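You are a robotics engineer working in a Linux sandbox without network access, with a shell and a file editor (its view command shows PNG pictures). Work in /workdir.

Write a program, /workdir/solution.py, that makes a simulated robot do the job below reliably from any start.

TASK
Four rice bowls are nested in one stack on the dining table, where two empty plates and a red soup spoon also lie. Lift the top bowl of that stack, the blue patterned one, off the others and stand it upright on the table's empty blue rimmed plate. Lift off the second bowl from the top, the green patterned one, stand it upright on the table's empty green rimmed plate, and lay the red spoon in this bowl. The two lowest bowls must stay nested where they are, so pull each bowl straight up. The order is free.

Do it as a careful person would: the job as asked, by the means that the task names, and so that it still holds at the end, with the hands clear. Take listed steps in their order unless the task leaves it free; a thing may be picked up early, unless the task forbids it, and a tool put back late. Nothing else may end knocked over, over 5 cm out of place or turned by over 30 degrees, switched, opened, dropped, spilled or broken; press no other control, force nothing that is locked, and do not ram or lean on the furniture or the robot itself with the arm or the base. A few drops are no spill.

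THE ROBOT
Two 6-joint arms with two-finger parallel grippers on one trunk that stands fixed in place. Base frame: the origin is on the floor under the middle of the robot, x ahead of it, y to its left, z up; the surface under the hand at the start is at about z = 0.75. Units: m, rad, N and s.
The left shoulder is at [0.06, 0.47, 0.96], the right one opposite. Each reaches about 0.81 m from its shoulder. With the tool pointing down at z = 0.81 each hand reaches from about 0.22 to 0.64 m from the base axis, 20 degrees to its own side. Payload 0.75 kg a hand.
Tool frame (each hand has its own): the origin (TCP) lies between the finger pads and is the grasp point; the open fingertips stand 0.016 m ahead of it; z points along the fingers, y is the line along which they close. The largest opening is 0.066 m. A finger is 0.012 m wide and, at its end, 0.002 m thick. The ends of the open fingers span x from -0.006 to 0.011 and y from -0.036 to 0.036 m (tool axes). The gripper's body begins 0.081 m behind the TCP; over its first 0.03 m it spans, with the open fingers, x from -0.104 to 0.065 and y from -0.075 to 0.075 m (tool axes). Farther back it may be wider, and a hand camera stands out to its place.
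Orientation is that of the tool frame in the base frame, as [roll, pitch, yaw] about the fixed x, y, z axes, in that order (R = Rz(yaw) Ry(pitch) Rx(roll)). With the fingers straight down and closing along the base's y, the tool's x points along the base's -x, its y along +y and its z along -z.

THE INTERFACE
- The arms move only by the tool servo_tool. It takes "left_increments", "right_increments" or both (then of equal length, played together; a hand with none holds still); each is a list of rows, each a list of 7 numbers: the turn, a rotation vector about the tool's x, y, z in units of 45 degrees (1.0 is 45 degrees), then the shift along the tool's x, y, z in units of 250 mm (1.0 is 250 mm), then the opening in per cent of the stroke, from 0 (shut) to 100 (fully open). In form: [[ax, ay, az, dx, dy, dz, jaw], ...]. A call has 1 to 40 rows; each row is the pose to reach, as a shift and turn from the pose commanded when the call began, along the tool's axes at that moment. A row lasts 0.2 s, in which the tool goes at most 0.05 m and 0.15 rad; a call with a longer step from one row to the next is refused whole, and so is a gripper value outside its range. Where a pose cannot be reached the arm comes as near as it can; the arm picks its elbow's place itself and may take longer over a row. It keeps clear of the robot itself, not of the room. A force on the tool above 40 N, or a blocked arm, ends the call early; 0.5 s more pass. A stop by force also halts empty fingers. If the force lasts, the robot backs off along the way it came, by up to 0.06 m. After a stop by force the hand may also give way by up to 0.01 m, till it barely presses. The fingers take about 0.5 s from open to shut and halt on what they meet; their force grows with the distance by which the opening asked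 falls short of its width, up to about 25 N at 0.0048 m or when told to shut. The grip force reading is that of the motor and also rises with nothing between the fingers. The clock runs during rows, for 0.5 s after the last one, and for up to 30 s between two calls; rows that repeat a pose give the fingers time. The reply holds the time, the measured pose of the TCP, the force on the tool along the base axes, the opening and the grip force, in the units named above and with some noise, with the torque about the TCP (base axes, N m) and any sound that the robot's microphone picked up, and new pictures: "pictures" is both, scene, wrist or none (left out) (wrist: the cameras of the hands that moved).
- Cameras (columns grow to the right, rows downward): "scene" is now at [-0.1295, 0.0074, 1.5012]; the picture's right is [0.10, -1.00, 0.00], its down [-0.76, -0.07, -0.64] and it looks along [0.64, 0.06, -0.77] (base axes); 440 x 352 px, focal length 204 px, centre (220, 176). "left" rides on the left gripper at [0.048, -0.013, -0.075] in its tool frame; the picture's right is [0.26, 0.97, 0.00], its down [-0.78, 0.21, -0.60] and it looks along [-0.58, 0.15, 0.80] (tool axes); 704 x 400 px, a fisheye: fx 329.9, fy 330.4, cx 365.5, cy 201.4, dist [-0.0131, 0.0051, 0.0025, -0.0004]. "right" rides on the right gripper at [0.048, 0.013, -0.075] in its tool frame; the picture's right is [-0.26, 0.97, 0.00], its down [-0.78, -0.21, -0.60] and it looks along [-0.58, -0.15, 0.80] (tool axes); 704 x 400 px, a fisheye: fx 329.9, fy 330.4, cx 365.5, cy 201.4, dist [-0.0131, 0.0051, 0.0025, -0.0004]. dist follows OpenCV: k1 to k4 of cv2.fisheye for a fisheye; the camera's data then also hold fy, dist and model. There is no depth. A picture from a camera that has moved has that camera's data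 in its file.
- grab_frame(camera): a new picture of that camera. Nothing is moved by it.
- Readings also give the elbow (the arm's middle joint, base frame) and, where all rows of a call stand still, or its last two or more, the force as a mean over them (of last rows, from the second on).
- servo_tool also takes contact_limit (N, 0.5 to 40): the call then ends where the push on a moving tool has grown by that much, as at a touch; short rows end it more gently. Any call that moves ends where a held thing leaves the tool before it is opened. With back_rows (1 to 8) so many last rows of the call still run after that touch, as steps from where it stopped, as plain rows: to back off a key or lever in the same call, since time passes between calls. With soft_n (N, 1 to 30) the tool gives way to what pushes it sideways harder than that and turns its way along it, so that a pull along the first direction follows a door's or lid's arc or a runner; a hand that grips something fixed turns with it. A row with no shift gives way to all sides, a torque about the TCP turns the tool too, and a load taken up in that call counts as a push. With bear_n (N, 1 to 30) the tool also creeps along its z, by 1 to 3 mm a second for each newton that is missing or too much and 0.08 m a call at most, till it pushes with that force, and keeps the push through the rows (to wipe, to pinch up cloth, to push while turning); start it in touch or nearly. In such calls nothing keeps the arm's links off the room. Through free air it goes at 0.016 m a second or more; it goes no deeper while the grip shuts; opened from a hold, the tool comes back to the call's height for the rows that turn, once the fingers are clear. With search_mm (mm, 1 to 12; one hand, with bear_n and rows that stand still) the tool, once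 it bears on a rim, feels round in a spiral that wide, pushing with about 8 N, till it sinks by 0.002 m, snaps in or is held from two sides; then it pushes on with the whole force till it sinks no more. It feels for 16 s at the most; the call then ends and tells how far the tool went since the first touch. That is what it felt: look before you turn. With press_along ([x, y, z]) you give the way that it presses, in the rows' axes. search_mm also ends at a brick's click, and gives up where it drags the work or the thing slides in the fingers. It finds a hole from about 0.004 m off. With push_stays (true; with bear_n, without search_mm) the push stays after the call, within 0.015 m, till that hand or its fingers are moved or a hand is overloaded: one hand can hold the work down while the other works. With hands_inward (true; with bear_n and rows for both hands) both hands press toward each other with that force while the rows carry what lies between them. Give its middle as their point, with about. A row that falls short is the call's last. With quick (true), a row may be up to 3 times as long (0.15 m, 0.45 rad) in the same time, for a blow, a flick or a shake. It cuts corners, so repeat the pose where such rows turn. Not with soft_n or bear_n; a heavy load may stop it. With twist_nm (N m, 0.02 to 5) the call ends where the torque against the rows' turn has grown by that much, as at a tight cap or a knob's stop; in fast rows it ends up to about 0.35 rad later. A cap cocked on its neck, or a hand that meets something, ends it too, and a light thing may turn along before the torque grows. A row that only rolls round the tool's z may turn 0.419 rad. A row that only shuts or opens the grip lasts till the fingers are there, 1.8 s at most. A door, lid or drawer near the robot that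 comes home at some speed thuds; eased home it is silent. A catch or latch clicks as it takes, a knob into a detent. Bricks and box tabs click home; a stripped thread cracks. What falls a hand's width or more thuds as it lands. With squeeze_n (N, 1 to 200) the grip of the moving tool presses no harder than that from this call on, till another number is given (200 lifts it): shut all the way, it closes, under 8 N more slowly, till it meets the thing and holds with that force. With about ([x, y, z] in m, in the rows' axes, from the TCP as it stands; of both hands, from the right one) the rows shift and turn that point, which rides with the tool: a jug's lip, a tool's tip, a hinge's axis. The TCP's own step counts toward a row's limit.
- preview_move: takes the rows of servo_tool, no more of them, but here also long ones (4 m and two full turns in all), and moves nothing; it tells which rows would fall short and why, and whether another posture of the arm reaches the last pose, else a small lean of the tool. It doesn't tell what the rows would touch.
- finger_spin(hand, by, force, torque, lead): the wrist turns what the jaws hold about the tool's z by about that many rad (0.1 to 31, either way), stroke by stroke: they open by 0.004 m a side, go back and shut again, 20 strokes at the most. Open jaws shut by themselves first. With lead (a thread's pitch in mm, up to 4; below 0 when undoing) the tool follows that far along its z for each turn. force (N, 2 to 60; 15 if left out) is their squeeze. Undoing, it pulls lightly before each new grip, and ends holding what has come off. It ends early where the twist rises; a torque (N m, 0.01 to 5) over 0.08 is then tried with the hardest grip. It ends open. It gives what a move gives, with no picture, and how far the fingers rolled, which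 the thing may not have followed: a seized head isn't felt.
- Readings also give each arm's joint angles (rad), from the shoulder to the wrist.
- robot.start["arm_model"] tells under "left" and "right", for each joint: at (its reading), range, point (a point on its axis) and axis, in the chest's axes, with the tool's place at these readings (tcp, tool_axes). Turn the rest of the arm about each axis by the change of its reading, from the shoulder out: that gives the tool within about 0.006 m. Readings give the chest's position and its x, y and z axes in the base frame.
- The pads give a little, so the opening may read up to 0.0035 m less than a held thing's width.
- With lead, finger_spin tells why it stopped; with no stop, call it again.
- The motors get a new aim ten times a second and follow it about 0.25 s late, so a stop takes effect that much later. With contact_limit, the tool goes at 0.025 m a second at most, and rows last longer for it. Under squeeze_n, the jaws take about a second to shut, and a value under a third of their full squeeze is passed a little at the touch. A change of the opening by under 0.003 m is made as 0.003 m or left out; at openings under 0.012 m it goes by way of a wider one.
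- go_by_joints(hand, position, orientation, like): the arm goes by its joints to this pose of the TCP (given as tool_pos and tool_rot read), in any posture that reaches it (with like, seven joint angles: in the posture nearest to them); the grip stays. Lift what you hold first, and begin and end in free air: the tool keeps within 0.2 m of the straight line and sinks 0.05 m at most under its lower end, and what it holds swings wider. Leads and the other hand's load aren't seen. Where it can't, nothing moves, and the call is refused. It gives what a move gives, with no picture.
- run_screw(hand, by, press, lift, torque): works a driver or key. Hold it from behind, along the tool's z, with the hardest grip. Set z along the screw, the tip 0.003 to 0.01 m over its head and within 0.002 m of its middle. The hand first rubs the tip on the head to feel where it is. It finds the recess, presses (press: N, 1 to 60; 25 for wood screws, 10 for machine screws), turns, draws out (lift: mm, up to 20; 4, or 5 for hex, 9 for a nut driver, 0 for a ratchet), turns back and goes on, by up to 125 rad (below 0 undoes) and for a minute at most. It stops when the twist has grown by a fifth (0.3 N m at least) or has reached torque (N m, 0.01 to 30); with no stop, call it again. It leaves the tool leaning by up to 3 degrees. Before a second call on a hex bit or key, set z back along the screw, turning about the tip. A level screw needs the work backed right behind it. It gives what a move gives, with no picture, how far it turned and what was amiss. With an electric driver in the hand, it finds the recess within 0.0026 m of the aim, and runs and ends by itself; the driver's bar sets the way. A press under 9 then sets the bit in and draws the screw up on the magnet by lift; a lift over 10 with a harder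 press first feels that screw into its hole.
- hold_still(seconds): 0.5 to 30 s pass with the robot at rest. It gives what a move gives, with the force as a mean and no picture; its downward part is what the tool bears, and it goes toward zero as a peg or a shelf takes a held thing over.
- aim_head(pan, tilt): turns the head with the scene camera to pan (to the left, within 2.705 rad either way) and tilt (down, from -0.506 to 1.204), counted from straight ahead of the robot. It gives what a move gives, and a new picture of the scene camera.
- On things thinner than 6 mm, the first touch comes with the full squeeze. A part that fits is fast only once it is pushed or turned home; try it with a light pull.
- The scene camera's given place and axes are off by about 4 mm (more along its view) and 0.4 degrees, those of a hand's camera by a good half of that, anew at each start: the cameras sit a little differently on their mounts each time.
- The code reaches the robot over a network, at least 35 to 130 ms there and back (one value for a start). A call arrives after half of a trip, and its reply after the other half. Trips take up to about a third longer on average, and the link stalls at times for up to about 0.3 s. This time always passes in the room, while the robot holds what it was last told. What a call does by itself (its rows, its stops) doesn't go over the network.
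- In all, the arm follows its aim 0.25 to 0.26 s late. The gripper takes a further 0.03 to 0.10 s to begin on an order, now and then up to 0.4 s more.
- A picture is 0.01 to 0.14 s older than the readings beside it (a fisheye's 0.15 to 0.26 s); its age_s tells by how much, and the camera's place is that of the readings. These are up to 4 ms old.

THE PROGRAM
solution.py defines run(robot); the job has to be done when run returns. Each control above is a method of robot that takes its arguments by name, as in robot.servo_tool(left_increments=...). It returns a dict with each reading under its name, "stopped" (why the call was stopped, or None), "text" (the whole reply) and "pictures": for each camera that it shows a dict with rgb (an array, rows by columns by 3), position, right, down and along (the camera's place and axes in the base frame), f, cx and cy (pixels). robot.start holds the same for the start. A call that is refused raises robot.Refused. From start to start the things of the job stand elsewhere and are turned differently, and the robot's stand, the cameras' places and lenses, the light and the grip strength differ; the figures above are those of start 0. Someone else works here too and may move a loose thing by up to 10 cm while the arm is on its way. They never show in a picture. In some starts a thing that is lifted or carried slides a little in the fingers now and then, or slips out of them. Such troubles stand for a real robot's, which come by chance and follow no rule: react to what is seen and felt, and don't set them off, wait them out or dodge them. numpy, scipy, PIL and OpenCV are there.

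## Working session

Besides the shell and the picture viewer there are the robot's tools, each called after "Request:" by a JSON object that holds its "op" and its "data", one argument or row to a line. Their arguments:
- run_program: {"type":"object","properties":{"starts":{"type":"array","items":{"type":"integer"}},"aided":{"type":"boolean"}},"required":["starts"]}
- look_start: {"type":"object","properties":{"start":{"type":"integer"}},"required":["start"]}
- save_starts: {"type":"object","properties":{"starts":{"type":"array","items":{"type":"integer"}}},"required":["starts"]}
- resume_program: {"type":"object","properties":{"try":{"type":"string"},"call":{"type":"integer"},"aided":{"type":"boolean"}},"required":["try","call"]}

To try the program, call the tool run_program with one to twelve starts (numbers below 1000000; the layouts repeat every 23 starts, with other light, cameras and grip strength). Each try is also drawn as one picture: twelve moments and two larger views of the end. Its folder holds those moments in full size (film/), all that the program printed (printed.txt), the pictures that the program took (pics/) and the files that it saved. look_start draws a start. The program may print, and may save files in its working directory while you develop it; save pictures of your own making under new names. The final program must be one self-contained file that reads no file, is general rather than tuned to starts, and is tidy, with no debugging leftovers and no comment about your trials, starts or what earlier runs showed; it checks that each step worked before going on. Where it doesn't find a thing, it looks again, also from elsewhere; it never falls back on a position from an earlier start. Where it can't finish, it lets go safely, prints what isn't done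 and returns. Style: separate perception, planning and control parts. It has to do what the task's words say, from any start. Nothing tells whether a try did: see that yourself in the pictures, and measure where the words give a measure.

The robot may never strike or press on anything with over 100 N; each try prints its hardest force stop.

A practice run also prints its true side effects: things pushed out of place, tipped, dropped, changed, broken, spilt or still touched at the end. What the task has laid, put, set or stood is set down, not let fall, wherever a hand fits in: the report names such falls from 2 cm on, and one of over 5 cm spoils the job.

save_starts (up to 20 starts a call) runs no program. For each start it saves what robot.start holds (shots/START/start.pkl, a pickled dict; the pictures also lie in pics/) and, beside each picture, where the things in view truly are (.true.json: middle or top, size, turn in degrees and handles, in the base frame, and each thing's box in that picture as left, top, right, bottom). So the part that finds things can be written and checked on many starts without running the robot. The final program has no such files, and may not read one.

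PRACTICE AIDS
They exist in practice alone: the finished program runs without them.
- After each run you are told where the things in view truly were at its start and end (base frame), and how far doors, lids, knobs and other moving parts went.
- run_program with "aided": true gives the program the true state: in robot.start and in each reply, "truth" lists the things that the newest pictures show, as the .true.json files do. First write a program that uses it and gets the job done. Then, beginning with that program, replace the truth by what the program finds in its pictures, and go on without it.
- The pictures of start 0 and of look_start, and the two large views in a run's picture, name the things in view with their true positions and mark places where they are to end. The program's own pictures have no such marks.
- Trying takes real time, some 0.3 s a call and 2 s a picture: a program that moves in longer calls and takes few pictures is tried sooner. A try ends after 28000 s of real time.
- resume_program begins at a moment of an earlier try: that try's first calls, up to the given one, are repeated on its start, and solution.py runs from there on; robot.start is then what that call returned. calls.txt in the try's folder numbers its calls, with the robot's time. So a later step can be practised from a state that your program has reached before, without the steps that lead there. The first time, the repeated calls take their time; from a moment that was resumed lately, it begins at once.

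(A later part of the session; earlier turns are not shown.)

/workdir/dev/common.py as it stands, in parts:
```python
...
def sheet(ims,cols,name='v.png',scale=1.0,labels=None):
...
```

Request:
{"op": "run_program", "data": {
  "starts": [87,88,89,90,91,92,93,94,95,96,97,98],
  "aided": false
}}

```text
start 87: the program ran to its end; ended at 301 s after 187 calls; force stops 0; side effects: none; picture: runs/044_start87/film.png
truly, at the start (base frame, m): blue flower rice bowl middle [0.37, 0.01, 0.81], turned 90.0 degrees; blue rimmed side plate middle [0.365, -0.155, 0.761], turned 90.0 degrees; green flower rice bowl middle [0.37, 0.01, 0.789], turned 90.0 degrees; green rimmed side plate middle [0.361, 0.183, 0.761], turned -99.0 degrees; melamine soup spoon middle [0.489, -0.058, 0.763], turned -95.0 degrees; red blessing rice bowl middle [0.37, 0.01, 0.8], turned 90.0 degrees; brown blessing rice bowl middle [0.37, 0.01, 0.779], turned 90.0 degrees; china soup spoon middle [0.378, -0.26, 0.763], turned -180.0 degrees; gas can lock lever middle [0.557, -0.082, 0.803], slid to 0.0 (shut 0.0, open 0.025); cassette stove knob middle [0.559, -0.14, 0.79], turned to 0.0 degrees (shut 0.0, open 160.0); green sauce dish middle [0.5, -0.29, 0.76], turned 90.0 degrees; red lacquer chopstick middle [0.42, 0.296, 0.753], turned -180.0 degrees; red lacquer chopstick middle [0.42, 0.31, 0.753], turned -180.0 degrees; stove gas cartridge middle [0.705, -0.142, 0.855], turned -90.0 degrees; clay hot pot middle [0.7, 0.02, 0.89], turned 180.0 degrees; cassette stove middle [0.7, -0.02, 0.802], turned -90.0 degrees
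truly, at the end (base frame, m): blue flower rice bowl middle [0.364, -0.158, 0.784], turned 90.0 degrees; blue rimmed side plate middle [0.365, -0.155, 0.761], turned 90.0 degrees; green flower rice bowl middle [0.363, 0.181, 0.784], turned 89.0 degrees; green rimmed side plate middle [0.361, 0.183, 0.761], turned -99.0 degrees; melamine soup spoon middle [0.381, 0.163, 0.795], turned -42.0 degrees; red blessing rice bowl middle [0.363, 0.009, 0.789], turned 90.0 degrees; brown blessing rice bowl middle [0.363, 0.009, 0.779], turned 90.0 degrees; red lacquer chopstick middle [0.42, 0.31, 0.753], turned -180.0 degrees; china soup spoon middle [0.378, -0.26, 0.763], turned -180.0 degrees; red lacquer chopstick middle [0.42, 0.296, 0.753], turned -180.0 degrees; bamboo chopstick middle [0.42, -0.49, 0.753], turned -180.0 degrees; bamboo chopstick middle [0.42, -0.504, 0.753], turned -180.0 degrees; china soup spoon middle [0.378, 0.54, 0.763], turned -180.0 degrees; green sauce dish middle [0.5, -0.29, 0.76], turned 90.0 degrees; brown sauce dish middle [0.5, 0.51, 0.76], turned 90.0 degrees; soy sauce cap middle [0.65, -0.52, 0.905], turned 110.0 degrees
truly, parts that move: gas can lock lever slides from 0 (shut) to 25 (open) mm: 0 at the start, 0 to 0 on the way, 0 at the end; cassette stove knob turns from 0 (shut) to 160 (open) degrees: 0 at the start, 0 to 0 on the way, 0 at the end
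Note: from the top the bowls are blue, red, green, brown; the red one is lifted aside and then nested in the lowest one.
Trouble: the left hand lost its hold; the bowl is looked for and taken again.

start 88: the program ran to its end; ended at 344 s after 221 calls; force stops 0; side effects: none; picture: runs/044_start88/film.png
truly, at the start (base frame, m): blue flower rice bowl middle [0.42, 0.01, 0.81], turned 89.0 degrees; blue rimmed side plate middle [0.415, -0.155, 0.761], turned 90.0 degrees; green flower rice bowl middle [0.42, 0.01, 0.789], turned 90.0 degrees; green rimmed side plate middle [0.415, 0.18, 0.761], turned 90.0 degrees; melamine soup spoon middle [0.544, -0.008, 0.763], turned 39.0 degrees; red blessing rice bowl middle [0.42, 0.01, 0.8], turned 90.0 degrees; brown blessing rice bowl middle [0.42, 0.01, 0.779], turned 90.0 degrees; china soup spoon middle [0.428, -0.26, 0.763], turned -180.0 degrees; gas can lock lever middle [0.607, -0.082, 0.803], slid to 0.0 (shut 0.0, open 0.025); cassette stove knob middle [0.609, -0.14, 0.79], turned to 0.0 degrees (shut 0.0, open 160.0); green sauce dish middle [0.55, -0.29, 0.76], turned 90.0 degrees; red lacquer chopstick middle [0.47, 0.296, 0.753], turned -180.0 degrees; red lacquer chopstick middle [0.47, 0.31, 0.753], turned -180.0 degrees; stove gas cartridge middle [0.755, -0.142, 0.855], turned -90.0 degrees
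truly, at the end (base frame, m): blue flower rice bowl middle [0.414, -0.155, 0.784], turned 88.0 degrees; blue rimmed side plate middle [0.416, -0.154, 0.761], turned 90.0 degrees; green flower rice bowl middle [0.416, 0.182, 0.784], turned 89.0 degrees; green rimmed side plate middle [0.415, 0.18, 0.761], turned 90.0 degrees; melamine soup spoon middle [0.439, 0.2, 0.797], turned 33.0 degrees; red blessing rice bowl middle [0.411, 0.001, 0.789], turned 89.0 degrees; brown blessing rice bowl middle [0.411, 0.001, 0.779], turned 89.0 degrees; china soup spoon middle [0.428, -0.26, 0.763], turned -180.0 degrees; red lacquer chopstick middle [0.47, 0.31, 0.753], turned -180.0 degrees; red lacquer chopstick middle [0.47, 0.296, 0.753], turned -180.0 degrees; bamboo chopstick middle [0.47, -0.49, 0.753], turned -180.0 degrees; bamboo chopstick middle [0.47, -0.504, 0.753], turned -180.0 degrees; china soup spoon middle [0.428, 0.54, 0.763], turned -180.0 degrees; green sauce dish middle [0.55, -0.29, 0.76], turned 90.0 degrees; brown sauce dish middle [0.55, 0.51, 0.76], turned 90.0 degrees; cassette stove knob middle [0.609, -0.14, 0.79], turned to 0.0 degrees (shut 0.0, open 160.0)
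truly, parts that move: gas can lock lever slides from 0 (shut) to 25 (open) mm: 0 at the start, 0 to 0 on the way, 0 at the end; cassette stove knob turns from 0 (shut) to 160 (open) degrees: 0 at the start, 0 to 0 on the way, 0 at the end
Note: from the top the bowls are blue, red, green, brown; the red one is lifted aside and then nested in the lowest one.
Trouble: the right hand lost its hold; the bowl is looked for and taken again.
Trouble: the right hand lost its hold; the bowl is looked for and taken again.

start 89: the program ran to its end; ended at 243 s after 170 calls; force stops 0; side effects: none; picture: runs/044_start89/film.png
truly, at the start (base frame, m): blue flower rice bowl middle [0.37, 0.01, 0.81], turned 90.0 degrees; blue rimmed side plate middle [0.365, -0.155, 0.761], turned 90.0 degrees; green flower rice bowl middle [0.37, 0.01, 0.789], turned 90.0 degrees; green rimmed side plate middle [0.417, 0.167, 0.761], turned -90.0 degrees; melamine soup spoon middle [0.535, 0.074, 0.763], turned 89.0 degrees; red blessing rice bowl middle [0.37, 0.01, 0.8], turned 90.0 degrees; brown blessing rice bowl middle [0.37, 0.01, 0.779], turned 90.0 degrees; china soup spoon middle [0.378, -0.26, 0.763], turned -180.0 degrees; gas can lock lever middle [0.557, -0.082, 0.803], slid to 0.0 (shut 0.0, open 0.025); cassette stove knob middle [0.559, -0.14, 0.79], turned to 0.0 degrees (shut 0.0, open 160.0); green sauce dish middle [0.5, -0.29, 0.76], turned 90.0 degrees; red lacquer chopstick middle [0.42, 0.296, 0.753], turned -180.0 degrees; red lacquer chopstick middle [0.42, 0.31, 0.753], turned -180.0 degrees; stove gas cartridge middle [0.705, -0.142, 0.855], turned -90.0 degrees; clay hot pot middle [0.7, 0.02, 0.89], turned 180.0 degrees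; cassette stove middle [0.7, -0.02, 0.802], turned -90.0 degrees
truly, at the end (base frame, m): blue flower rice bowl middle [0.363, -0.158, 0.784], turned 89.0 degrees; blue rimmed side plate middle [0.365, -0.155, 0.761], turned 90.0 degrees; green flower rice bowl middle [0.417, 0.166, 0.784], turned 89.0 degrees; green rimmed side plate middle [0.417, 0.167, 0.761], turned -90.0 degrees; melamine soup spoon middle [0.436, 0.184, 0.795], turned 45.0 degrees; red blessing rice bowl middle [0.366, 0.008, 0.789], turned 90.0 degrees; brown blessing rice bowl middle [0.366, 0.008, 0.779], turned 90.0 degrees; china soup spoon middle [0.378, -0.26, 0.763], turned -180.0 degrees; red lacquer chopstick middle [0.42, 0.31, 0.753], turned -180.0 degrees; red lacquer chopstick middle [0.42, 0.296, 0.753], turned -180.0 degrees; bamboo chopstick middle [0.42, -0.49, 0.753], turned -180.0 degrees; bamboo chopstick middle [0.42, -0.504, 0.753], turned -180.0 degrees; green sauce dish middle [0.5, -0.29, 0.76], turned 90.0 degrees; china soup spoon middle [0.378, 0.54, 0.763], turned -180.0 degrees; brown sauce dish middle [0.5, 0.51, 0.76], turned 90.0 degrees; soy sauce cap middle [0.65, -0.52, 0.905], turned 110.0 degrees
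truly, parts that move: gas can lock lever slides from 0 (shut) to 25 (open) mm: 0 at the start, 0 to 0 on the way, 0 at the end; cassette stove knob turns from 0 (shut) to 160 (open) degrees: 0 at the start, 0 to 0 on the way, 0 at the end
Note: from the top the bowls are blue, red, green, brown; the red one is lifted aside and then nested in the lowest one.

start 90: the program ran to its end; ended at 254 s after 172 calls; force stops 0; side effects: none; picture: runs/044_start90/film.png
truly, at the start (base frame, m): blue flower rice bowl middle [0.42, 0.01, 0.81], turned 89.0 degrees; blue rimmed side plate middle [0.415, -0.155, 0.761], turned 90.0 degrees; green flower rice bowl middle [0.42, 0.01, 0.789], turned 90.0 degrees; green rimmed side plate middle [0.415, 0.18, 0.761], turned 90.0 degrees; melamine soup spoon middle [0.57, 0.126, 0.763], turned 81.0 degrees; red blessing rice bowl middle [0.42, 0.01, 0.8], turned 90.0 degrees; brown blessing rice bowl middle [0.42, 0.01, 0.779], turned 90.0 degrees; china soup spoon middle [0.428, -0.26, 0.763], turned -180.0 degrees; gas can lock lever middle [0.607, -0.082, 0.803], slid to 0.0 (shut 0.0, open 0.025); cassette stove knob middle [0.609, -0.14, 0.79], turned to 0.0 degrees (shut 0.0, open 160.0); green sauce dish middle [0.55, -0.29, 0.76], turned 90.0 degrees; red lacquer chopstick middle [0.47, 0.296, 0.753], turned -180.0 degrees; red lacquer chopstick middle [0.47, 0.31, 0.753], turned -180.0 degrees; stove gas cartridge middle [0.755, -0.142, 0.855], turned -90.0 degrees; clay hot pot middle [0.75, 0.02, 0.89], turned 180.0 degrees
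truly, at the end (base frame, m): blue flower rice bowl middle [0.418, -0.154, 0.784], turned 89.0 degrees; blue rimmed side plate middle [0.415, -0.155, 0.761], turned 90.0 degrees; green flower rice bowl middle [0.414, 0.182, 0.784], turned 89.0 degrees; green rimmed side plate middle [0.415, 0.18, 0.761], turned 90.0 degrees; melamine soup spoon middle [0.433, 0.201, 0.795], turned 44.0 degrees; red blessing rice bowl middle [0.416, 0.007, 0.789], turned 90.0 degrees; brown blessing rice bowl middle [0.416, 0.007, 0.779], turned 90.0 degrees; china soup spoon middle [0.428, -0.26, 0.763], turned -180.0 degrees; red lacquer chopstick middle [0.47, 0.31, 0.753], turned -180.0 degrees; red lacquer chopstick middle [0.47, 0.296, 0.753], turned -180.0 degrees; bamboo chopstick middle [0.47, -0.49, 0.753], turned -180.0 degrees; bamboo chopstick middle [0.47, -0.504, 0.753], turned -180.0 degrees; china soup spoon middle [0.428, 0.54, 0.763], turned -180.0 degrees; green sauce dish middle [0.55, -0.29, 0.76], turned 90.0 degrees; brown sauce dish middle [0.55, 0.51, 0.76], turned 90.0 degrees; cassette stove knob middle [0.609, -0.14, 0.79], turned to 0.0 degrees (shut 0.0, open 160.0)
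truly, parts that move: gas can lock lever slides from 0 (shut) to 25 (open) mm: 0 at the start, 0 to 0 on the way, 0 at the end; cassette stove knob turns from 0 (shut) to 160 (open) degrees: 0 at the start, 0 to 0 on the way, 0 at the end
Note: from the top the bowls are blue, red, green, brown; the red one is lifted aside and then nested in the lowest one.
Trouble: the left hand lost its hold; the spoon is looked for again.

start 91: the program ran to its end; ended at 511 s after 309 calls; force stops 0; side effects: none; picture: runs/044_start91/film.png
truly, at the start (base frame, m): blue flower rice bowl middle [0.37, -0.04, 0.81], turned 89.0 degrees; blue rimmed side plate middle [0.365, -0.205, 0.761], turned 90.0 degrees; green flower rice bowl middle [0.37, -0.04, 0.789], turned 90.0 degrees; green rimmed side plate middle [0.377, 0.135, 0.761], turned -175.0 degrees; melamine soup spoon middle [0.503, -0.059, 0.763], turned -12.0 degrees; red blessing rice bowl middle [0.37, -0.04, 0.8], turned 90.0 degrees; brown blessing rice bowl middle [0.37, -0.04, 0.779], turned 90.0 degrees; red lacquer chopstick middle [0.42, 0.246, 0.753], turned -180.0 degrees; gas can lock lever middle [0.557, -0.132, 0.803], slid to 0.0 (shut 0.0, open 0.025); china soup spoon middle [0.378, -0.31, 0.763], turned -180.0 degrees; red lacquer chopstick middle [0.42, 0.26, 0.753], turned -180.0 degrees; cassette stove knob middle [0.559, -0.19, 0.79], turned to 0.0 degrees (shut 0.0, open 160.0); green sauce dish middle [0.5, -0.34, 0.76], turned 90.0 degrees; clay hot pot middle [0.7, -0.03, 0.89], turned 180.0 degrees; stove gas cartridge middle [0.705, -0.192, 0.855], turned -90.0 degrees
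truly, at the end (base frame, m): blue flower rice bowl middle [0.364, -0.198, 0.784], turned 82.0 degrees; blue rimmed side plate middle [0.365, -0.204, 0.761], turned 90.0 degrees; green flower rice bowl middle [0.376, 0.136, 0.784], turned 135.0 degrees; green rimmed side plate middle [0.377, 0.135, 0.761], turned -175.0 degrees; melamine soup spoon middle [0.401, 0.139, 0.795], turned 6.0 degrees; red blessing rice bowl middle [0.358, -0.02, 0.789], turned 92.0 degrees; brown blessing rice bowl middle [0.358, -0.02, 0.779], turned 92.0 degrees; china soup spoon middle [0.378, -0.31, 0.763], turned -180.0 degrees; red lacquer chopstick middle [0.42, 0.26, 0.753], turned -180.0 degrees; red lacquer chopstick middle [0.42, 0.246, 0.753], turned -180.0 degrees; china soup spoon middle [0.378, 0.49, 0.763], turned -180.0 degrees; green sauce dish middle [0.5, -0.34, 0.76], turned 90.0 degrees; bamboo chopstick middle [0.42, -0.54, 0.753], turned -180.0 degrees; brown sauce dish middle [0.5, 0.46, 0.76], turned 90.0 degrees; bamboo chopstick middle [0.42, -0.554, 0.753], turned -180.0 degrees; cassette stove knob middle [0.559, -0.19, 0.79], turned to 0.0 degrees (shut 0.0, open 160.0)
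truly, parts that move: gas can lock lever slides from 0 (shut) to 25 (open) mm: 0 at the start, 0 to 0 on the way, 0 at the end; cassette stove knob turns from 0 (shut) to 160 (open) degrees: 0 at the start, 0 to 0 on the way, 0 at the end
Note: from the top the bowls are blue, red, green, brown; the red one is lifted aside and then nested in the lowest one.
Trouble: the left hand lost its hold; the bowl is looked for and taken again.
Trouble: the left hand lost its hold; the bowl is looked for and taken again.
Trouble: the right hand lost its hold; the bowl is looked for and taken again.

start 92: the program ran to its end; ended at 263 s after 169 calls; force stops 0; side effects: none; picture: runs/044_start92/film.png
truly, at the start (base frame, m): blue flower rice bowl middle [0.42, 0.01, 0.81], turned 89.0 degrees; blue rimmed side plate middle [0.415, -0.155, 0.761], turned 90.0 degrees; green flower rice bowl middle [0.42, 0.01, 0.789], turned 90.0 degrees; green rimmed side plate middle [0.415, 0.18, 0.761], turned 90.0 degrees; melamine soup spoon middle [0.571, 0.139, 0.763], turned -90.0 degrees; red blessing rice bowl middle [0.42, 0.01, 0.8], turned 90.0 degrees; brown blessing rice bowl middle [0.42, 0.01, 0.779], turned 90.0 degrees; red lacquer chopstick middle [0.47, 0.296, 0.753], turned -180.0 degrees; red lacquer chopstick middle [0.47, 0.31, 0.753], turned -180.0 degrees; china soup spoon middle [0.428, -0.26, 0.763], turned -180.0 degrees; gas can lock lever middle [0.607, -0.082, 0.803], slid to 0.0 (shut 0.0, open 0.025); cassette stove knob middle [0.609, -0.14, 0.79], turned to 0.0 degrees (shut 0.0, open 160.0); green sauce dish middle [0.55, -0.29, 0.76], turned 90.0 degrees; clay hot pot middle [0.75, 0.02, 0.89], turned 180.0 degrees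; china soup spoon middle [0.428, 0.54, 0.763], turned -180.0 degrees; brown sauce dish middle [0.55, 0.51, 0.76], turned 90.0 degrees
truly, at the end (base frame, m): blue flower rice bowl middle [0.411, -0.157, 0.784], turned 89.0 degrees; blue rimmed side plate middle [0.415, -0.155, 0.761], turned 90.0 degrees; green flower rice bowl middle [0.415, 0.18, 0.784], turned 90.0 degrees; green rimmed side plate middle [0.415, 0.18, 0.761], turned 90.0 degrees; melamine soup spoon middle [0.414, 0.154, 0.795], turned -92.0 degrees; red blessing rice bowl middle [0.415, 0.005, 0.789], turned 89.0 degrees; brown blessing rice bowl middle [0.415, 0.005, 0.779], turned 89.0 degrees; china soup spoon middle [0.428, -0.26, 0.763], turned -180.0 degrees; red lacquer chopstick middle [0.47, 0.31, 0.753], turned -180.0 degrees; red lacquer chopstick middle [0.47, 0.296, 0.753], turned -180.0 degrees; bamboo chopstick middle [0.47, -0.49, 0.753], turned -180.0 degrees; bamboo chopstick middle [0.47, -0.504, 0.753], turned -180.0 degrees; china soup spoon middle [0.428, 0.54, 0.763], turned -180.0 degrees; green sauce dish middle [0.55, -0.29, 0.76], turned 90.0 degrees; brown sauce dish middle [0.55, 0.51, 0.76], turned 90.0 degrees; cassette stove knob middle [0.609, -0.14, 0.79], turned to 0.0 degrees (shut 0.0, open 160.0)
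truly, parts that move: gas can lock lever slides from 0 (shut) to 25 (open) mm: 0 at the start, 0 to 0 on the way, 0 at the end; cassette stove knob turns from 0 (shut) to 160 (open) degrees: 0 at the start, 0 to 0 on the way, 0 at the end
Note: from the top the bowls are blue, red, green, brown; the red one is lifted aside and then nested in the lowest one.

start 93: the program ran to its end; ended at 240 s after 163 calls; force stops 0; side effects: none; picture: runs/044_start93/film.png
truly, at the start (base frame, m): blue flower rice bowl middle [0.47, 0.06, 0.81], turned 90.0 degrees; blue rimmed side plate middle [0.465, -0.105, 0.761], turned 90.0 degrees; green flower rice bowl middle [0.47, 0.06, 0.789], turned 90.0 degrees; green rimmed side plate middle [0.441, 0.248, 0.761], turned 89.0 degrees; red blessing rice bowl middle [0.47, 0.06, 0.8], turned 90.0 degrees; brown blessing rice bowl middle [0.47, 0.06, 0.779], turned 90.0 degrees; china soup spoon middle [0.478, -0.21, 0.763], turned -180.0 degrees; red lacquer chopstick middle [0.52, 0.346, 0.753], turned -180.0 degrees; red lacquer chopstick middle [0.52, 0.36, 0.753], turned -180.0 degrees; gas can lock lever middle [0.657, -0.032, 0.803], slid to 0.0 (shut 0.0, open 0.025); cassette stove knob middle [0.659, -0.09, 0.79], turned to 0.0 degrees (shut 0.0, open 160.0); green sauce dish middle [0.6, -0.24, 0.76], turned 90.0 degrees
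truly, at the end (base frame, m): blue flower rice bowl middle [0.464, -0.106, 0.784], turned 90.0 degrees; blue rimmed side plate middle [0.465, -0.105, 0.761], turned 90.0 degrees; green flower rice bowl middle [0.439, 0.248, 0.784], turned 89.0 degrees; green rimmed side plate middle [0.441, 0.248, 0.761], turned 89.0 degrees; melamine soup spoon middle [0.415, 0.236, 0.796], turned -154.0 degrees; red blessing rice bowl middle [0.464, 0.055, 0.789], turned 90.0 degrees; brown blessing rice bowl middle [0.464, 0.055, 0.779], turned 90.0 degrees; red lacquer chopstick middle [0.52, 0.36, 0.753], turned -180.0 degrees; red lacquer chopstick middle [0.52, 0.346, 0.753], turned -180.0 degrees; bamboo chopstick middle [0.52, -0.44, 0.753], turned -180.0 degrees; china soup spoon middle [0.478, -0.21, 0.763], turned -180.0 degrees; bamboo chopstick middle [0.52, -0.454, 0.753], turned -180.0 degrees; china soup spoon middle [0.478, 0.59, 0.763], turned -180.0 degrees; green sauce dish middle [0.6, -0.24, 0.76], turned 90.0 degrees
truly, parts that move: gas can lock lever slides from 0 (shut) to 25 (open) mm: 0 at the start, 0 to 0 on the way, 0 at the end; cassette stove knob turns from 0 (shut) to 160 (open) degrees: 0 at the start, 0 to 0 on the way, 0 at the end
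Note: from the top the bowls are blue, red, green, brown; the red one is lifted aside and then nested in the lowest one.

start 94: the program ran to its end; ended at 251 s after 168 calls; force stops 0; side effects: none; picture: runs/044_start94/film.png
truly, at the start (base frame, m): blue flower rice bowl middle [0.42, 0.01, 0.81], turned 90.0 degrees; blue rimmed side plate middle [0.415, -0.155, 0.761], turned 90.0 degrees; green flower rice bowl middle [0.42, 0.01, 0.789], turned 90.0 degrees; green rimmed side plate middle [0.415, 0.18, 0.761], turned 90.0 degrees; melamine soup spoon middle [0.542, 0.058, 0.763], turned -87.0 degrees; red blessing rice bowl middle [0.42, 0.01, 0.8], turned 90.0 degrees; brown blessing rice bowl middle [0.42, 0.01, 0.779], turned 90.0 degrees; red lacquer chopstick middle [0.47, 0.296, 0.753], turned -180.0 degrees; red lacquer chopstick middle [0.47, 0.31, 0.753], turned -180.0 degrees; china soup spoon middle [0.428, -0.26, 0.763], turned -180.0 degrees; gas can lock lever middle [0.607, -0.082, 0.803], slid to 0.0 (shut 0.0, open 0.025); cassette stove knob middle [0.609, -0.14, 0.79], turned to 0.0 degrees (shut 0.0, open 160.0); green sauce dish middle [0.55, -0.29, 0.76], turned 90.0 degrees
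truly, at the end (base frame, m): blue flower rice bowl middle [0.416, -0.159, 0.784], turned 90.0 degrees; blue rimmed side plate middle [0.415, -0.155, 0.761], turned 90.0 degrees; green flower rice bowl middle [0.413, 0.182, 0.784], turned 90.0 degrees; green rimmed side plate middle [0.415, 0.18, 0.761], turned 90.0 degrees; melamine soup spoon middle [0.412, 0.156, 0.795], turned -88.0 degrees; red blessing rice bowl middle [0.414, 0.006, 0.789], turned 91.0 degrees; brown blessing rice bowl middle [0.414, 0.006, 0.779], turned 91.0 degrees; china soup spoon middle [0.428, -0.26, 0.763], turned -180.0 degrees; red lacquer chopstick middle [0.47, 0.31, 0.753], turned -180.0 degrees; red lacquer chopstick middle [0.47, 0.296, 0.753], turned -180.0 degrees; bamboo chopstick middle [0.47, -0.49, 0.753], turned -180.0 degrees; bamboo chopstick middle [0.47, -0.504, 0.753], turned -180.0 degrees; china soup spoon middle [0.428, 0.54, 0.763], turned -180.0 degrees; green sauce dish middle [0.55, -0.29, 0.76], turned 90.0 degrees; brown sauce dish middle [0.55, 0.51, 0.76], turned 90.0 degrees; cassette stove knob middle [0.609, -0.14, 0.79], turned to 0.0 degrees (shut 0.0, open 160.0)
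truly, parts that move: gas can lock lever slides from 0 (shut) to 25 (open) mm: 0 at the start, 0 to 0 on the way, 0 at the end; cassette stove knob turns from 0 (shut) to 160 (open) degrees: 0 at the start, 0 to 0 on the way, 0 at the end
Note: from the top the bowls are blue, red, green, brown; the red one is lifted aside and then nested in the lowest one.

start 95: the program ran to its end; ended at 258 s after 173 calls; force stops 0; side effects: none; picture: runs/044_start95/film.png
truly, at the start (base frame, m): blue flower rice bowl middle [0.37, 0.01, 0.81], turned 90.0 degrees; blue rimmed side plate middle [0.365, -0.155, 0.761], turned 90.0 degrees; green flower rice bowl middle [0.37, 0.01, 0.789], turned 90.0 degrees; green rimmed side plate middle [0.355, 0.196, 0.761], turned 87.0 degrees; melamine soup spoon middle [0.511, 0.11, 0.763], turned 106.0 degrees; red blessing rice bowl middle [0.37, 0.01, 0.8], turned 90.0 degrees; brown blessing rice bowl middle [0.37, 0.01, 0.779], turned 90.0 degrees; china soup spoon middle [0.378, -0.26, 0.763], turned -180.0 degrees; red lacquer chopstick middle [0.42, 0.296, 0.753], turned -180.0 degrees; red lacquer chopstick middle [0.42, 0.31, 0.753], turned -180.0 degrees; gas can lock lever middle [0.557, -0.082, 0.803], slid to 0.0 (shut 0.0, open 0.025); cassette stove knob middle [0.559, -0.14, 0.79], turned to 0.0 degrees (shut 0.0, open 160.0); green sauce dish middle [0.5, -0.29, 0.76], turned 90.0 degrees
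truly, at the end (base frame, m): blue flower rice bowl middle [0.366, -0.157, 0.784], turned 89.0 degrees; blue rimmed side plate middle [0.365, -0.155, 0.761], turned 90.0 degrees; green flower rice bowl middle [0.354, 0.195, 0.784], turned 89.0 degrees; green rimmed side plate middle [0.355, 0.196, 0.761], turned 87.0 degrees; melamine soup spoon middle [0.377, 0.208, 0.796], turned 29.0 degrees; red blessing rice bowl middle [0.363, 0.005, 0.789], turned 90.0 degrees; brown blessing rice bowl middle [0.363, 0.005, 0.779], turned 90.0 degrees; china soup spoon middle [0.378, -0.26, 0.763], turned -180.0 degrees; red lacquer chopstick middle [0.42, 0.31, 0.753], turned -180.0 degrees; red lacquer chopstick middle [0.42, 0.296, 0.753], turned -180.0 degrees; bamboo chopstick middle [0.42, -0.49, 0.753], turned -180.0 degrees; bamboo chopstick middle [0.42, -0.504, 0.753], turned -180.0 degrees; green sauce dish middle [0.5, -0.29, 0.76], turned 90.0 degrees; china soup spoon middle [0.378, 0.54, 0.763], turned -180.0 degrees; brown sauce dish middle [0.5, 0.51, 0.76], turned 90.0 degrees; soy sauce cap middle [0.65, -0.52, 0.905], turned 110.0 degrees
truly, parts that move: gas can lock lever slides from 0 (shut) to 25 (open) mm: 0 at the start, 0 to 0 on the way, 0 at the end; cassette stove knob turns from 0 (shut) to 160 (open) degrees: 0 at the start, 0 to 0 on the way, 0 at the end
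Note: from the top the bowls are blue, red, green, brown; the red one is lifted aside and then nested in the lowest one.

start 96: the program ran to its end; ended at 278 s after 184 calls; force stops 0; side effects: none; picture: runs/044_start96/film.png
truly, at the start (base frame, m): blue flower rice bowl middle [0.42, 0.01, 0.81], turned 90.0 degrees; blue rimmed side plate middle [0.439, -0.147, 0.761], turned 4.0 degrees; green flower rice bowl middle [0.42, 0.01, 0.789], turned 90.0 degrees; green rimmed side plate middle [0.415, 0.18, 0.761], turned 90.0 degrees; melamine soup spoon middle [0.561, 0.141, 0.763], turned -56.0 degrees; red blessing rice bowl middle [0.42, 0.01, 0.8], turned 90.0 degrees; brown blessing rice bowl middle [0.42, 0.01, 0.779], turned 90.0 degrees; red lacquer chopstick middle [0.47, 0.296, 0.753], turned -180.0 degrees; red lacquer chopstick middle [0.47, 0.31, 0.753], turned -180.0 degrees; china soup spoon middle [0.428, -0.26, 0.763], turned -180.0 degrees; gas can lock lever middle [0.607, -0.082, 0.803], slid to 0.0 (shut 0.0, open 0.025); china soup spoon middle [0.428, 0.54, 0.763], turned -180.0 degrees; brown sauce dish middle [0.55, 0.51, 0.76], turned 90.0 degrees; cassette stove knob middle [0.609, -0.14, 0.79], turned to 0.0 degrees (shut 0.0, open 160.0)
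truly, at the end (base frame, m): blue flower rice bowl middle [0.439, -0.15, 0.784], turned 89.0 degrees; blue rimmed side plate middle [0.439, -0.147, 0.761], turned 4.0 degrees; green flower rice bowl middle [0.418, 0.181, 0.784], turned 89.0 degrees; green rimmed side plate middle [0.415, 0.18, 0.761], turned 90.0 degrees; melamine soup spoon middle [0.436, 0.163, 0.795], turned -49.0 degrees; red blessing rice bowl middle [0.412, 0.006, 0.789], turned 90.0 degrees; brown blessing rice bowl middle [0.412, 0.006, 0.779], turned 90.0 degrees; red lacquer chopstick middle [0.47, 0.31, 0.753], turned -180.0 degrees; red lacquer chopstick middle [0.47, 0.296, 0.753], turned -180.0 degrees; china soup spoon middle [0.428, -0.26, 0.763], turned -180.0 degrees; bamboo chopstick middle [0.47, -0.49, 0.753], turned -180.0 degrees; bamboo chopstick middle [0.47, -0.504, 0.753], turned -180.0 degrees; china soup spoon middle [0.428, 0.54, 0.763], turned -180.0 degrees; green sauce dish middle [0.55, -0.29, 0.76], turned 90.0 degrees; brown sauce dish middle [0.55, 0.51, 0.76], turned 90.0 degrees
truly, parts that move: gas can lock lever slides from 0 (shut) to 25 (open) mm: 0 at the start, 0 to 0 on the way, 0 at the end; cassette stove knob turns from 0 (shut) to 160 (open) degrees: 0 at the start, 0 to 0 on the way, 0 at the end
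Note: from the top the bowls are blue, red, green, brown; the red one is lifted aside and then nested in the lowest one.
Trouble: the right hand lost its hold; the bowl is looked for and taken again.

start 97: the program ran to its end; ended at 295 s after 195 calls; force stops 0; side effects: none; picture: runs/044_start97/film.png
truly, at the start (base frame, m): blue flower rice bowl middle [0.42, 0.01, 0.81], turned 90.0 degrees; blue rimmed side plate middle [0.415, -0.155, 0.761], turned 90.0 degrees; green flower rice bowl middle [0.42, 0.01, 0.789], turned 90.0 degrees; green rimmed side plate middle [0.447, 0.182, 0.761], turned 83.0 degrees; melamine soup spoon middle [0.535, 0.012, 0.763], turned -106.0 degrees; red blessing rice bowl middle [0.42, 0.01, 0.8], turned 90.0 degrees; brown blessing rice bowl middle [0.42, 0.01, 0.779], turned 90.0 degrees; china soup spoon middle [0.428, -0.26, 0.763], turned -180.0 degrees; gas can lock lever middle [0.607, -0.082, 0.803], slid to 0.0 (shut 0.0, open 0.025); cassette stove knob middle [0.609, -0.14, 0.79], turned to 0.0 degrees (shut 0.0, open 160.0); red lacquer chopstick middle [0.47, 0.296, 0.753], turned -180.0 degrees; green sauce dish middle [0.55, -0.29, 0.76], turned 90.0 degrees; red lacquer chopstick middle [0.47, 0.31, 0.753], turned -180.0 degrees
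truly, at the end (base frame, m): blue flower rice bowl middle [0.415, -0.159, 0.784], turned 88.0 degrees; blue rimmed side plate middle [0.415, -0.155, 0.761], turned 90.0 degrees; green flower rice bowl middle [0.446, 0.184, 0.784], turned 90.0 degrees; green rimmed side plate middle [0.447, 0.182, 0.761], turned 83.0 degrees; melamine soup spoon middle [0.431, 0.162, 0.796], turned -123.0 degrees; red blessing rice bowl middle [0.417, 0.009, 0.789], turned 89.0 degrees; brown blessing rice bowl middle [0.417, 0.009, 0.779], turned 89.0 degrees; china soup spoon middle [0.428, -0.26, 0.763], turned -180.0 degrees; red lacquer chopstick middle [0.47, 0.31, 0.753], turned -180.0 degrees; red lacquer chopstick middle [0.47, 0.296, 0.753], turned -180.0 degrees; bamboo chopstick middle [0.47, -0.49, 0.753], turned -180.0 degrees; bamboo chopstick middle [0.47, -0.504, 0.753], turned -180.0 degrees; china soup spoon middle [0.428, 0.54, 0.763], turned -180.0 degrees; green sauce dish middle [0.55, -0.29, 0.76], turned 90.0 degrees; brown sauce dish middle [0.55, 0.51, 0.76], turned 90.0 degrees; cassette stove knob middle [0.609, -0.14, 0.79], turned to 0.0 degrees (shut 0.0, open 160.0)
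truly, parts that move: gas can lock lever slides from 0 (shut) to 25 (open) mm: 0 at the start, 0 to 0 on the way, 0 at the end; cassette stove knob turns from 0 (shut) to 160 (open) degrees: 0 at the start, 0 to 0 on the way, 0 at the end
Note: from the top the bowls are blue, red, green, brown; the red one is lifted aside and then nested in the lowest one.
Trouble: the right hand lost its hold; the bowl is looked for and taken again.

start 98: the program ran to its end; ended at 247 s after 165 calls; force stops 0; side effects: none; picture: runs/044_start98/film.png
truly, at the start (base frame, m): blue flower rice bowl middle [0.42, 0.06, 0.81], turned 89.0 degrees; blue rimmed side plate middle [0.415, -0.105, 0.761], turned 90.0 degrees; green flower rice bowl middle [0.42, 0.06, 0.789], turned 90.0 degrees; green rimmed side plate middle [0.415, 0.23, 0.761], turned 90.0 degrees; melamine soup spoon middle [0.553, 0.216, 0.763], turned 126.0 degrees; red blessing rice bowl middle [0.42, 0.06, 0.8], turned 90.0 degrees; brown blessing rice bowl middle [0.42, 0.06, 0.779], turned 90.0 degrees; china soup spoon middle [0.428, -0.21, 0.763], turned -180.0 degrees; gas can lock lever middle [0.607, -0.032, 0.803], slid to 0.0 (shut 0.0, open 0.025); cassette stove knob middle [0.609, -0.09, 0.79], turned to 0.0 degrees (shut 0.0, open 160.0); green sauce dish middle [0.55, -0.24, 0.76], turned 90.0 degrees; red lacquer chopstick middle [0.47, 0.346, 0.753], turned -180.0 degrees; red lacquer chopstick middle [0.47, 0.36, 0.753], turned -180.0 degrees; bamboo chopstick middle [0.47, -0.44, 0.753], turned -180.0 degrees; stove gas cartridge middle [0.755, -0.092, 0.855], turned -90.0 degrees
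truly, at the end (base frame, m): blue flower rice bowl middle [0.413, -0.108, 0.784], turned 89.0 degrees; blue rimmed side plate middle [0.415, -0.105, 0.761], turned 90.0 degrees; green flower rice bowl middle [0.414, 0.232, 0.784], turned 89.0 degrees; green rimmed side plate middle [0.415, 0.23, 0.761], turned 90.0 degrees; melamine soup spoon middle [0.433, 0.252, 0.796], turned 45.0 degrees; red blessing rice bowl middle [0.414, 0.057, 0.789], turned 90.0 degrees; brown blessing rice bowl middle [0.414, 0.057, 0.779], turned 90.0 degrees; red lacquer chopstick middle [0.47, 0.346, 0.753], turned -180.0 degrees; red lacquer chopstick middle [0.47, 0.36, 0.753], turned -180.0 degrees; bamboo chopstick middle [0.47, -0.44, 0.753], turned -180.0 degrees; bamboo chopstick middle [0.47, -0.454, 0.753], turned -180.0 degrees; china soup spoon middle [0.428, -0.21, 0.763], turned -180.0 degrees; green sauce dish middle [0.55, -0.24, 0.76], turned 90.0 degrees; china soup spoon middle [0.428, 0.59, 0.763], turned -180.0 degrees; brown sauce dish middle [0.55, 0.56, 0.76], turned 90.0 degrees; soy sauce cap middle [0.7, -0.47, 0.905], turned 110.0 degrees
truly, parts that move: gas can lock lever slides from 0 (shut) to 25 (open) mm: 0 at the start, 0 to 0 on the way, 0 at the end; cassette stove knob turns from 0 (shut) to 160 (open) degrees: 0 at the start, 0 to 0 on the way, 0 at the end
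Note: from the top the bowls are blue, red, green, brown; the red one is lifted aside and then nested in the lowest one.
```

View /workdir/runs/044_start91/film.png

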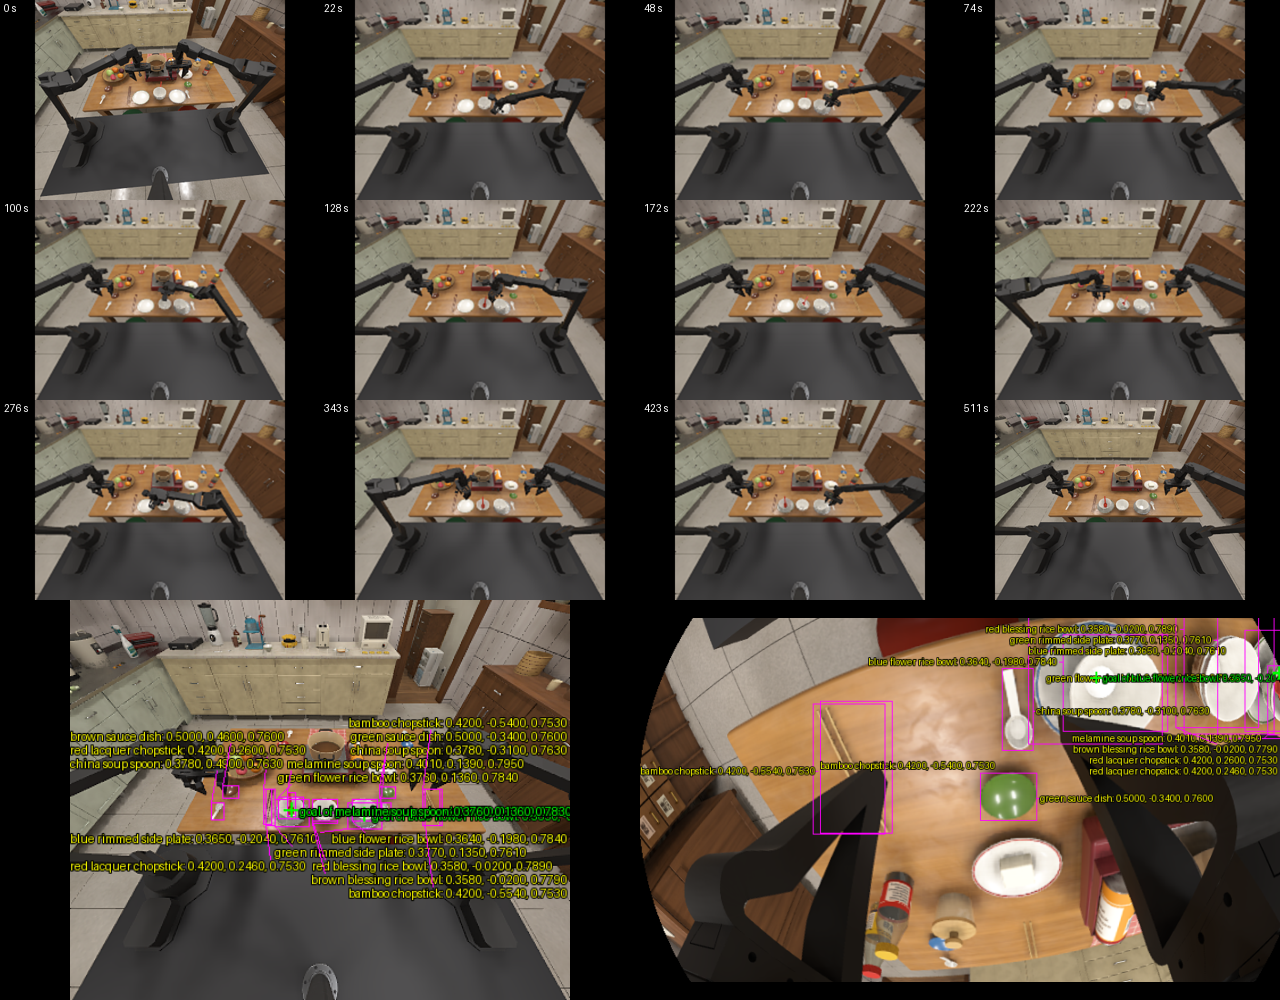

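```bash
cd /workdir && ls runs/044_start91/film && cat runs/044_start*/printed.txt | sort | uniq -c && cmp solution.py runs/044_start98/solution.py && echo same && grep -n -i -E "start [0-9]|trial|debug|note\(|#D|open\(|pickle|truth|TODO" solution.py; sed -n '/Perception: the stove/,/Planning: views/p' solution.py | head -230
```

```text
00_0s.png
01_22s.png
02_48s.png
03_74s.png
04_100s.png
05_128s.png
06_172s.png
07_222s.png
08_276s.png
09_343s.png
10_423s.png
11_511s.png
     12 Note: from the top the bowls are blue, red, green, brown; the red one is lifted aside and then nested in the lowest one.
      3 Trouble: the left hand lost its hold; the bowl is looked for and taken again.
      1 Trouble: the left hand lost its hold; the spoon is looked for again.
      5 Trouble: the right hand lost its hold; the bowl is looked for and taken again.
same
# Perception: the stove
# ======================================================================================

class Stove(Thing):
    """The stove behind the dishes. Its frame lies under the middle of its dark red front, with x into it."""

    HALF_WIDTH, FRONT = 0.165, (0.016, 0.066)  # the front's lower and upper edges
    # Upright boxes, each by two corners and its height: body, controls, pot and can, pot handle.
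    BOXES = (((0.0, -0.165), (0.26, 0.165), 0.08), ((-0.021, -0.138), (0.0, -0.05), 0.062),
             ((0.03, -0.165), (0.26, 0.14), 0.18), ((-0.008, 0.005), (0.03, 0.075), 0.18))
    doubt = np.array([0.008, 0.008, 0.0, 0.0, 0.0, 0.02])

    @property
    def top(self):
        return self.pose.p

    @classmethod
    def contour(cls, margin=0.0):
        """A line down one side of the front, along its lower edge and up the other side."""
        side, low, high = cls.HALF_WIDTH + margin, cls.FRONT[0] - 1.5 * margin, cls.FRONT[1]
        corners = [(0.0, side, high), (0.0, side, low), (0.0, -side, low), (0.0, -side, high)]
        return np.vstack([np.linspace(start, end, count)[1:-1]
                          for start, end, count in zip(corners, corners[1:], (12, 80, 12))])

    def gap(self, points):
        """How far these points stay from the stove."""
        local = self.pose.to_inner(points)
        return min(np.column_stack([low - local[:, :2], local[:, :2] - high, local[:, 2] - height]).max(axis=1).min()
                   for low, high, height in self.BOXES)

    def outline(self, shot, others):
        local = self.contour()
        pixels, free = self.in_view(shot, local, others)
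        normals = unit(shot.project(self.pose.to_outer(self.contour(0.001))) - pixels)
        along = unit(np.gradient(pixels, axis=0))
        normals = unit(normals - along * np.sum(normals * along, axis=1, keepdims=True))
        return local[free], pixels[free], normals[free]

    @staticmethod
    def contrast(shot):
        red, green = (shot.rgb[..., i].astype(np.float32) for i in (0, 1))
        return 150 * (red - green) / (red + green + 20)


def find_stove(shot, dishes):
    """The stove as the scene camera shows it, or None."""
    places = table_grid(0.008, 0.1, TABLE_Z).reshape(-1, 1, 3)
    places = places[places[:, 0, 0] > min(dish.top[0] for dish in dishes)]
    inside, outside = (sample(Stove.contrast(shot), shot.project(places + Stove.contour(margin)))
                       for margin in (-0.01, 0.01))
    stove = Stove(Pose(places[np.argmax(np.sum(inside - outside, axis=1)), 0]))
    seen = Sighting(shot, [stove], lambda _: shot.camera, SCENE_REACHES, screens=dishes)
    return stove.at(seen.pose[stove]) if seen.support[stove] >= max(30, 0.5 * seen.expected[stove]) else None


# ======================================================================================
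# Perception: the spoon
# ======================================================================================

class Spoon(Thing):
    """The red spoon. Its frame lies on the table under its middle, with x toward the handle's end."""

    HEAD = np.array([-0.0325, 0.0, 0.011])  # the middle of the head's rim
    HEAD_SIZE = np.array([0.0243, 0.0169, 0.0])
    HANDLE = np.array([[-0.008, 0.0, 0.010], [0.051, 0.0, 0.0246]])
    HANDLE_WIDTH = 0.0126
    GRIP = np.array([0.005, 0.0, 0.012])  # on the handle, a little behind the head
    HOLLOW = -0.011  # from the head's rim to its bottom
    DIP = 0.38  # the tilt at which the handle just clears a bowl's rim
    doubt = np.array([0.01, 0.01, 0.0, 0.0, 0.0, 0.15])

    def __init__(self, pose, roll=0.0):
        super().__init__(pose)
        self.roll = roll  # about the handle, where it has tipped over between the fingers

    @property
    def top(self):
        return self.pose.to_outer(self.HANDLE[0])

    def parts(self):
        """Corners of the head and of each third of the handle, all of them convex."""
        rim = circle(1.0, 0.0, 12) * self.HEAD_SIZE
        head = self.HEAD + np.vstack([rim, 0.52 * rim + self.HOLLOW * UP])
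        section = np.vstack([box_points([0.0], [-self.HANDLE_WIDTH / 2, self.HANDLE_WIDTH / 2], z)
                             for z in (-0.002, 0.001)])
        cuts = np.linspace(*self.HANDLE, 4)
        rolled = Pose().nudged(np.pad(self.roll * unit(cuts[1] - cuts[0]), (3, 0)), about=cuts[0])
        thirds = [np.vstack([start + section, end + section]) for start, end in zip(cuts, cuts[1:])]
        return [rolled.to_outer(part) for part in [head] + thirds]

    @classmethod
    def contour(cls, margin=0.0):
        """A closed line round head and handle, this far outside their edges."""
        side = (cls.HANDLE_WIDTH / 2 + margin) * np.array([0.0, 1.0, 0.0])
        along = np.linspace(*cls.HANDLE, 26)[1:]
        end = cls.HANDLE[1] + [margin, 0.0, 0.0] + np.outer(np.linspace(-0.6, 0.6, 5), side)
        head = cls.HEAD + circle(1.0, 0.0, 48)[4:-3] * (cls.HEAD_SIZE + [margin, margin, 0.0])
        return np.vstack([head, along - side, end, along[::-1] + side])

    def outline(self, shot, others):
        local = self.contour()
        pixels, free = self.in_view(shot, local, others)
        return local[free], pixels[free], outward_normals(pixels)[free]

    def likeness(self, shot, red, screens):
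        """How much redder the picture is just inside the outline than just outside it."""
        inside, outside = self.contour(-0.005), self.contour(0.006)
        pixels, free = self.in_view(shot, np.vstack([inside, outside]), screens)
        return ((sample(red, pixels) - 0.3) * free) @ np.repeat([1, -1], len(inside)) / len(inside)

    @staticmethod
    def contrast(shot):
        return shot.redness


class OverturnedSpoon(Spoon):
    """The spoon lying face down, as it may after a slip."""

    HEAD = np.array([-0.0325, 0.0, 0.005])
    HANDLE = np.array([[-0.008, 0.0, 0.0085], [0.051, 0.0, 0.002]])
    GRIP = np.array([0.002, 0.0, 0.006])
    HOLLOW = 0.011
    DIP = 0.58


def bright_red(shot):
    """From 0 for wood and china to 1 for bright red; dark red counts for little."""
    red, blue = shot.rgb[..., 0].astype(np.float32), shot.rgb[..., 2]
    hue = np.clip((shot.redness / (red + 20) - 0.12) / 0.25, 0, 1)
    wood = (red - blue > 50) & (hue == 0)
    level = np.median(red[wood]) if wood.any() else 180.0
    return hue * np.clip((red / level - 0.4) / 0.35, 0, 1)


def red_spots(shot, red, count):
    """Places on the table where something red is as large as the spoon's head."""
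    cell = 0.003
    grid = table_grid(cell, 0.04, TABLE_Z + Spoon.HEAD[2])
    flat = sample(red, shot.project(grid))
    score = cv2.GaussianBlur(flat, (0, 0), 0.007 / cell) - cv2.GaussianBlur(flat, (0, 0), 0.02 / cell)
    peaks = (score == cv2.dilate(score, np.ones((9, 9)))) & (score > 0.1)
    return grid[peaks][np.argsort(-score[peaks])[:count]]


def find_spoon(shot, camera_at, screens, last=None):
    """The spoon on the table, face up or down, with the sighting that shows it, or None.

    Near the pose where it was last seen, less of it has to be in view than elsewhere.
    """
    red, searches = bright_red(shot), []
    if last is not None:
        steps = np.linspace(-0.018, 0.018, 7)
        searches.append((35, [last.pose @ Pose([along, across, 0.0]) for along in steps[::2] for across in steps]))
    for spot in red_spots(shot, red, 6):
        turns = [turn(yaw * UP) for yaw in np.arange(0, 2 * np.pi, 0.12)]
        searches.append((60, [Pose(spot - R @ Spoon.HEAD, R) for R in turns]))
    for least, poses in searches:
        found = None
        for kind in (Spoon, OverturnedSpoon):
            spoon = max(map(kind, poses), key=lambda spoon: spoon.likeness(shot, red, screens))
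            if spoon.likeness(shot, red, screens) > 0.25:
                seen = Sighting(shot, [spoon], camera_at, WIDE_REACHES[1:], screens=screens)
                if seen.support[spoon] >= max(least, 0.65 * seen.expected[spoon]):
                    found, least = (spoon.at(seen.pose[spoon]), seen), seen.support[spoon] + 3
        if found:
            return found
    return None


def spoon_in_hand(shot, hand, held, opening):
    """The held spoon anew if the picture shows that it has swung, slid or rolled in the fingers, else None."""
    lit = np.clip((shot.rgb.max(axis=2).astype(np.float32) - 70) / 60, 0, 1)  # black fingers may hide anything
    weight = lit * np.where(shot.redness > 20, bright_red(shot), np.clip((shot.redness - 20) / 15, -1, 0))
    weight = cv2.resize(weight, None, fx=0.5, fy=0.5, interpolation=cv2.INTER_AREA)

    def score(spoon):
        covered = np.zeros(weight.shape, np.uint8)
        for part in spoon.parts():
            pixels = shot.project((hand @ spoon.pose).to_outer(part))
            cv2.fillConvexPoly(covered, cv2.convexHull(np.round(pixels / 2).astype(np.int32)), 1)
        return weight[covered > 0].sum()

    def moved(swing, slide, roll):
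        along = held.pose.R @ unit(held.HANDLE[1] - held.HANDLE[0])
        pose = held.pose.shifted(slide * along).nudged([0, 0, 0, 0, swing, 0], about=[0.004, 0.0, 0.009])
        return type(held)(pose, roll)

    rolls = (0.0,) if opening > held.HANDLE_WIDTH / 2 else (-np.pi / 2, np.pi / 2)
    options = list(itertools.product(np.arange(-15, 16) * 0.14, np.arange(-5, 6) * 0.005, rolls))
    scores = {option: score(moved(*option)) for option in options}
    slight = [option for option in options if abs(option[0]) < 0.15 and abs(option[1]) < 0.006]
    best, usual = max(options, key=scores.get), max(slight, key=scores.get)
    if scores[best] > max(1.3 * scores[usual], 0.0) + 100:
        return moved(*best)
    return None if held.roll in rolls else moved(*usual)


def red_area_in(shot, bowl):
    """How much red is seen through the bowl's mouth, in square metres of that mouth."""
    cell = 0.002
    offsets = np.mgrid[-0.05:0.05:cell, -0.05:0.05:cell].reshape(2, -1).T
    offsets = offsets[np.linalg.norm(offsets, axis=1) < 0.05]
    pixels = shot.project(bowl.top + np.pad(offsets, ((0, 0), (0, 1))))
    return float(np.sum(sample(bright_red(shot), pixels) > 0.3)) * cell ** 2


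# ======================================================================================
# Planning: views
```

```bash
cd /workdir/dev && python3 - <<'EOF'
from common import *
ims=[];lab=[]
for s in range(87,99):
    f=sorted(glob.glob(f'/workdir/runs/044_start{s}/film/11_*.png'))[0]
    im=cv2.imread(f)[...,::-1]; h,w=im.shape[:2]
    ims.append(im[int(.36*h):int(.62*h),int(.28*w):int(.72*w)]); lab.append(s)
print(im.shape)
sheet(ims,3,scale=480/ims[0].shape[1],labels=lab)
EOF
```

```text
(400, 640, 3)
```

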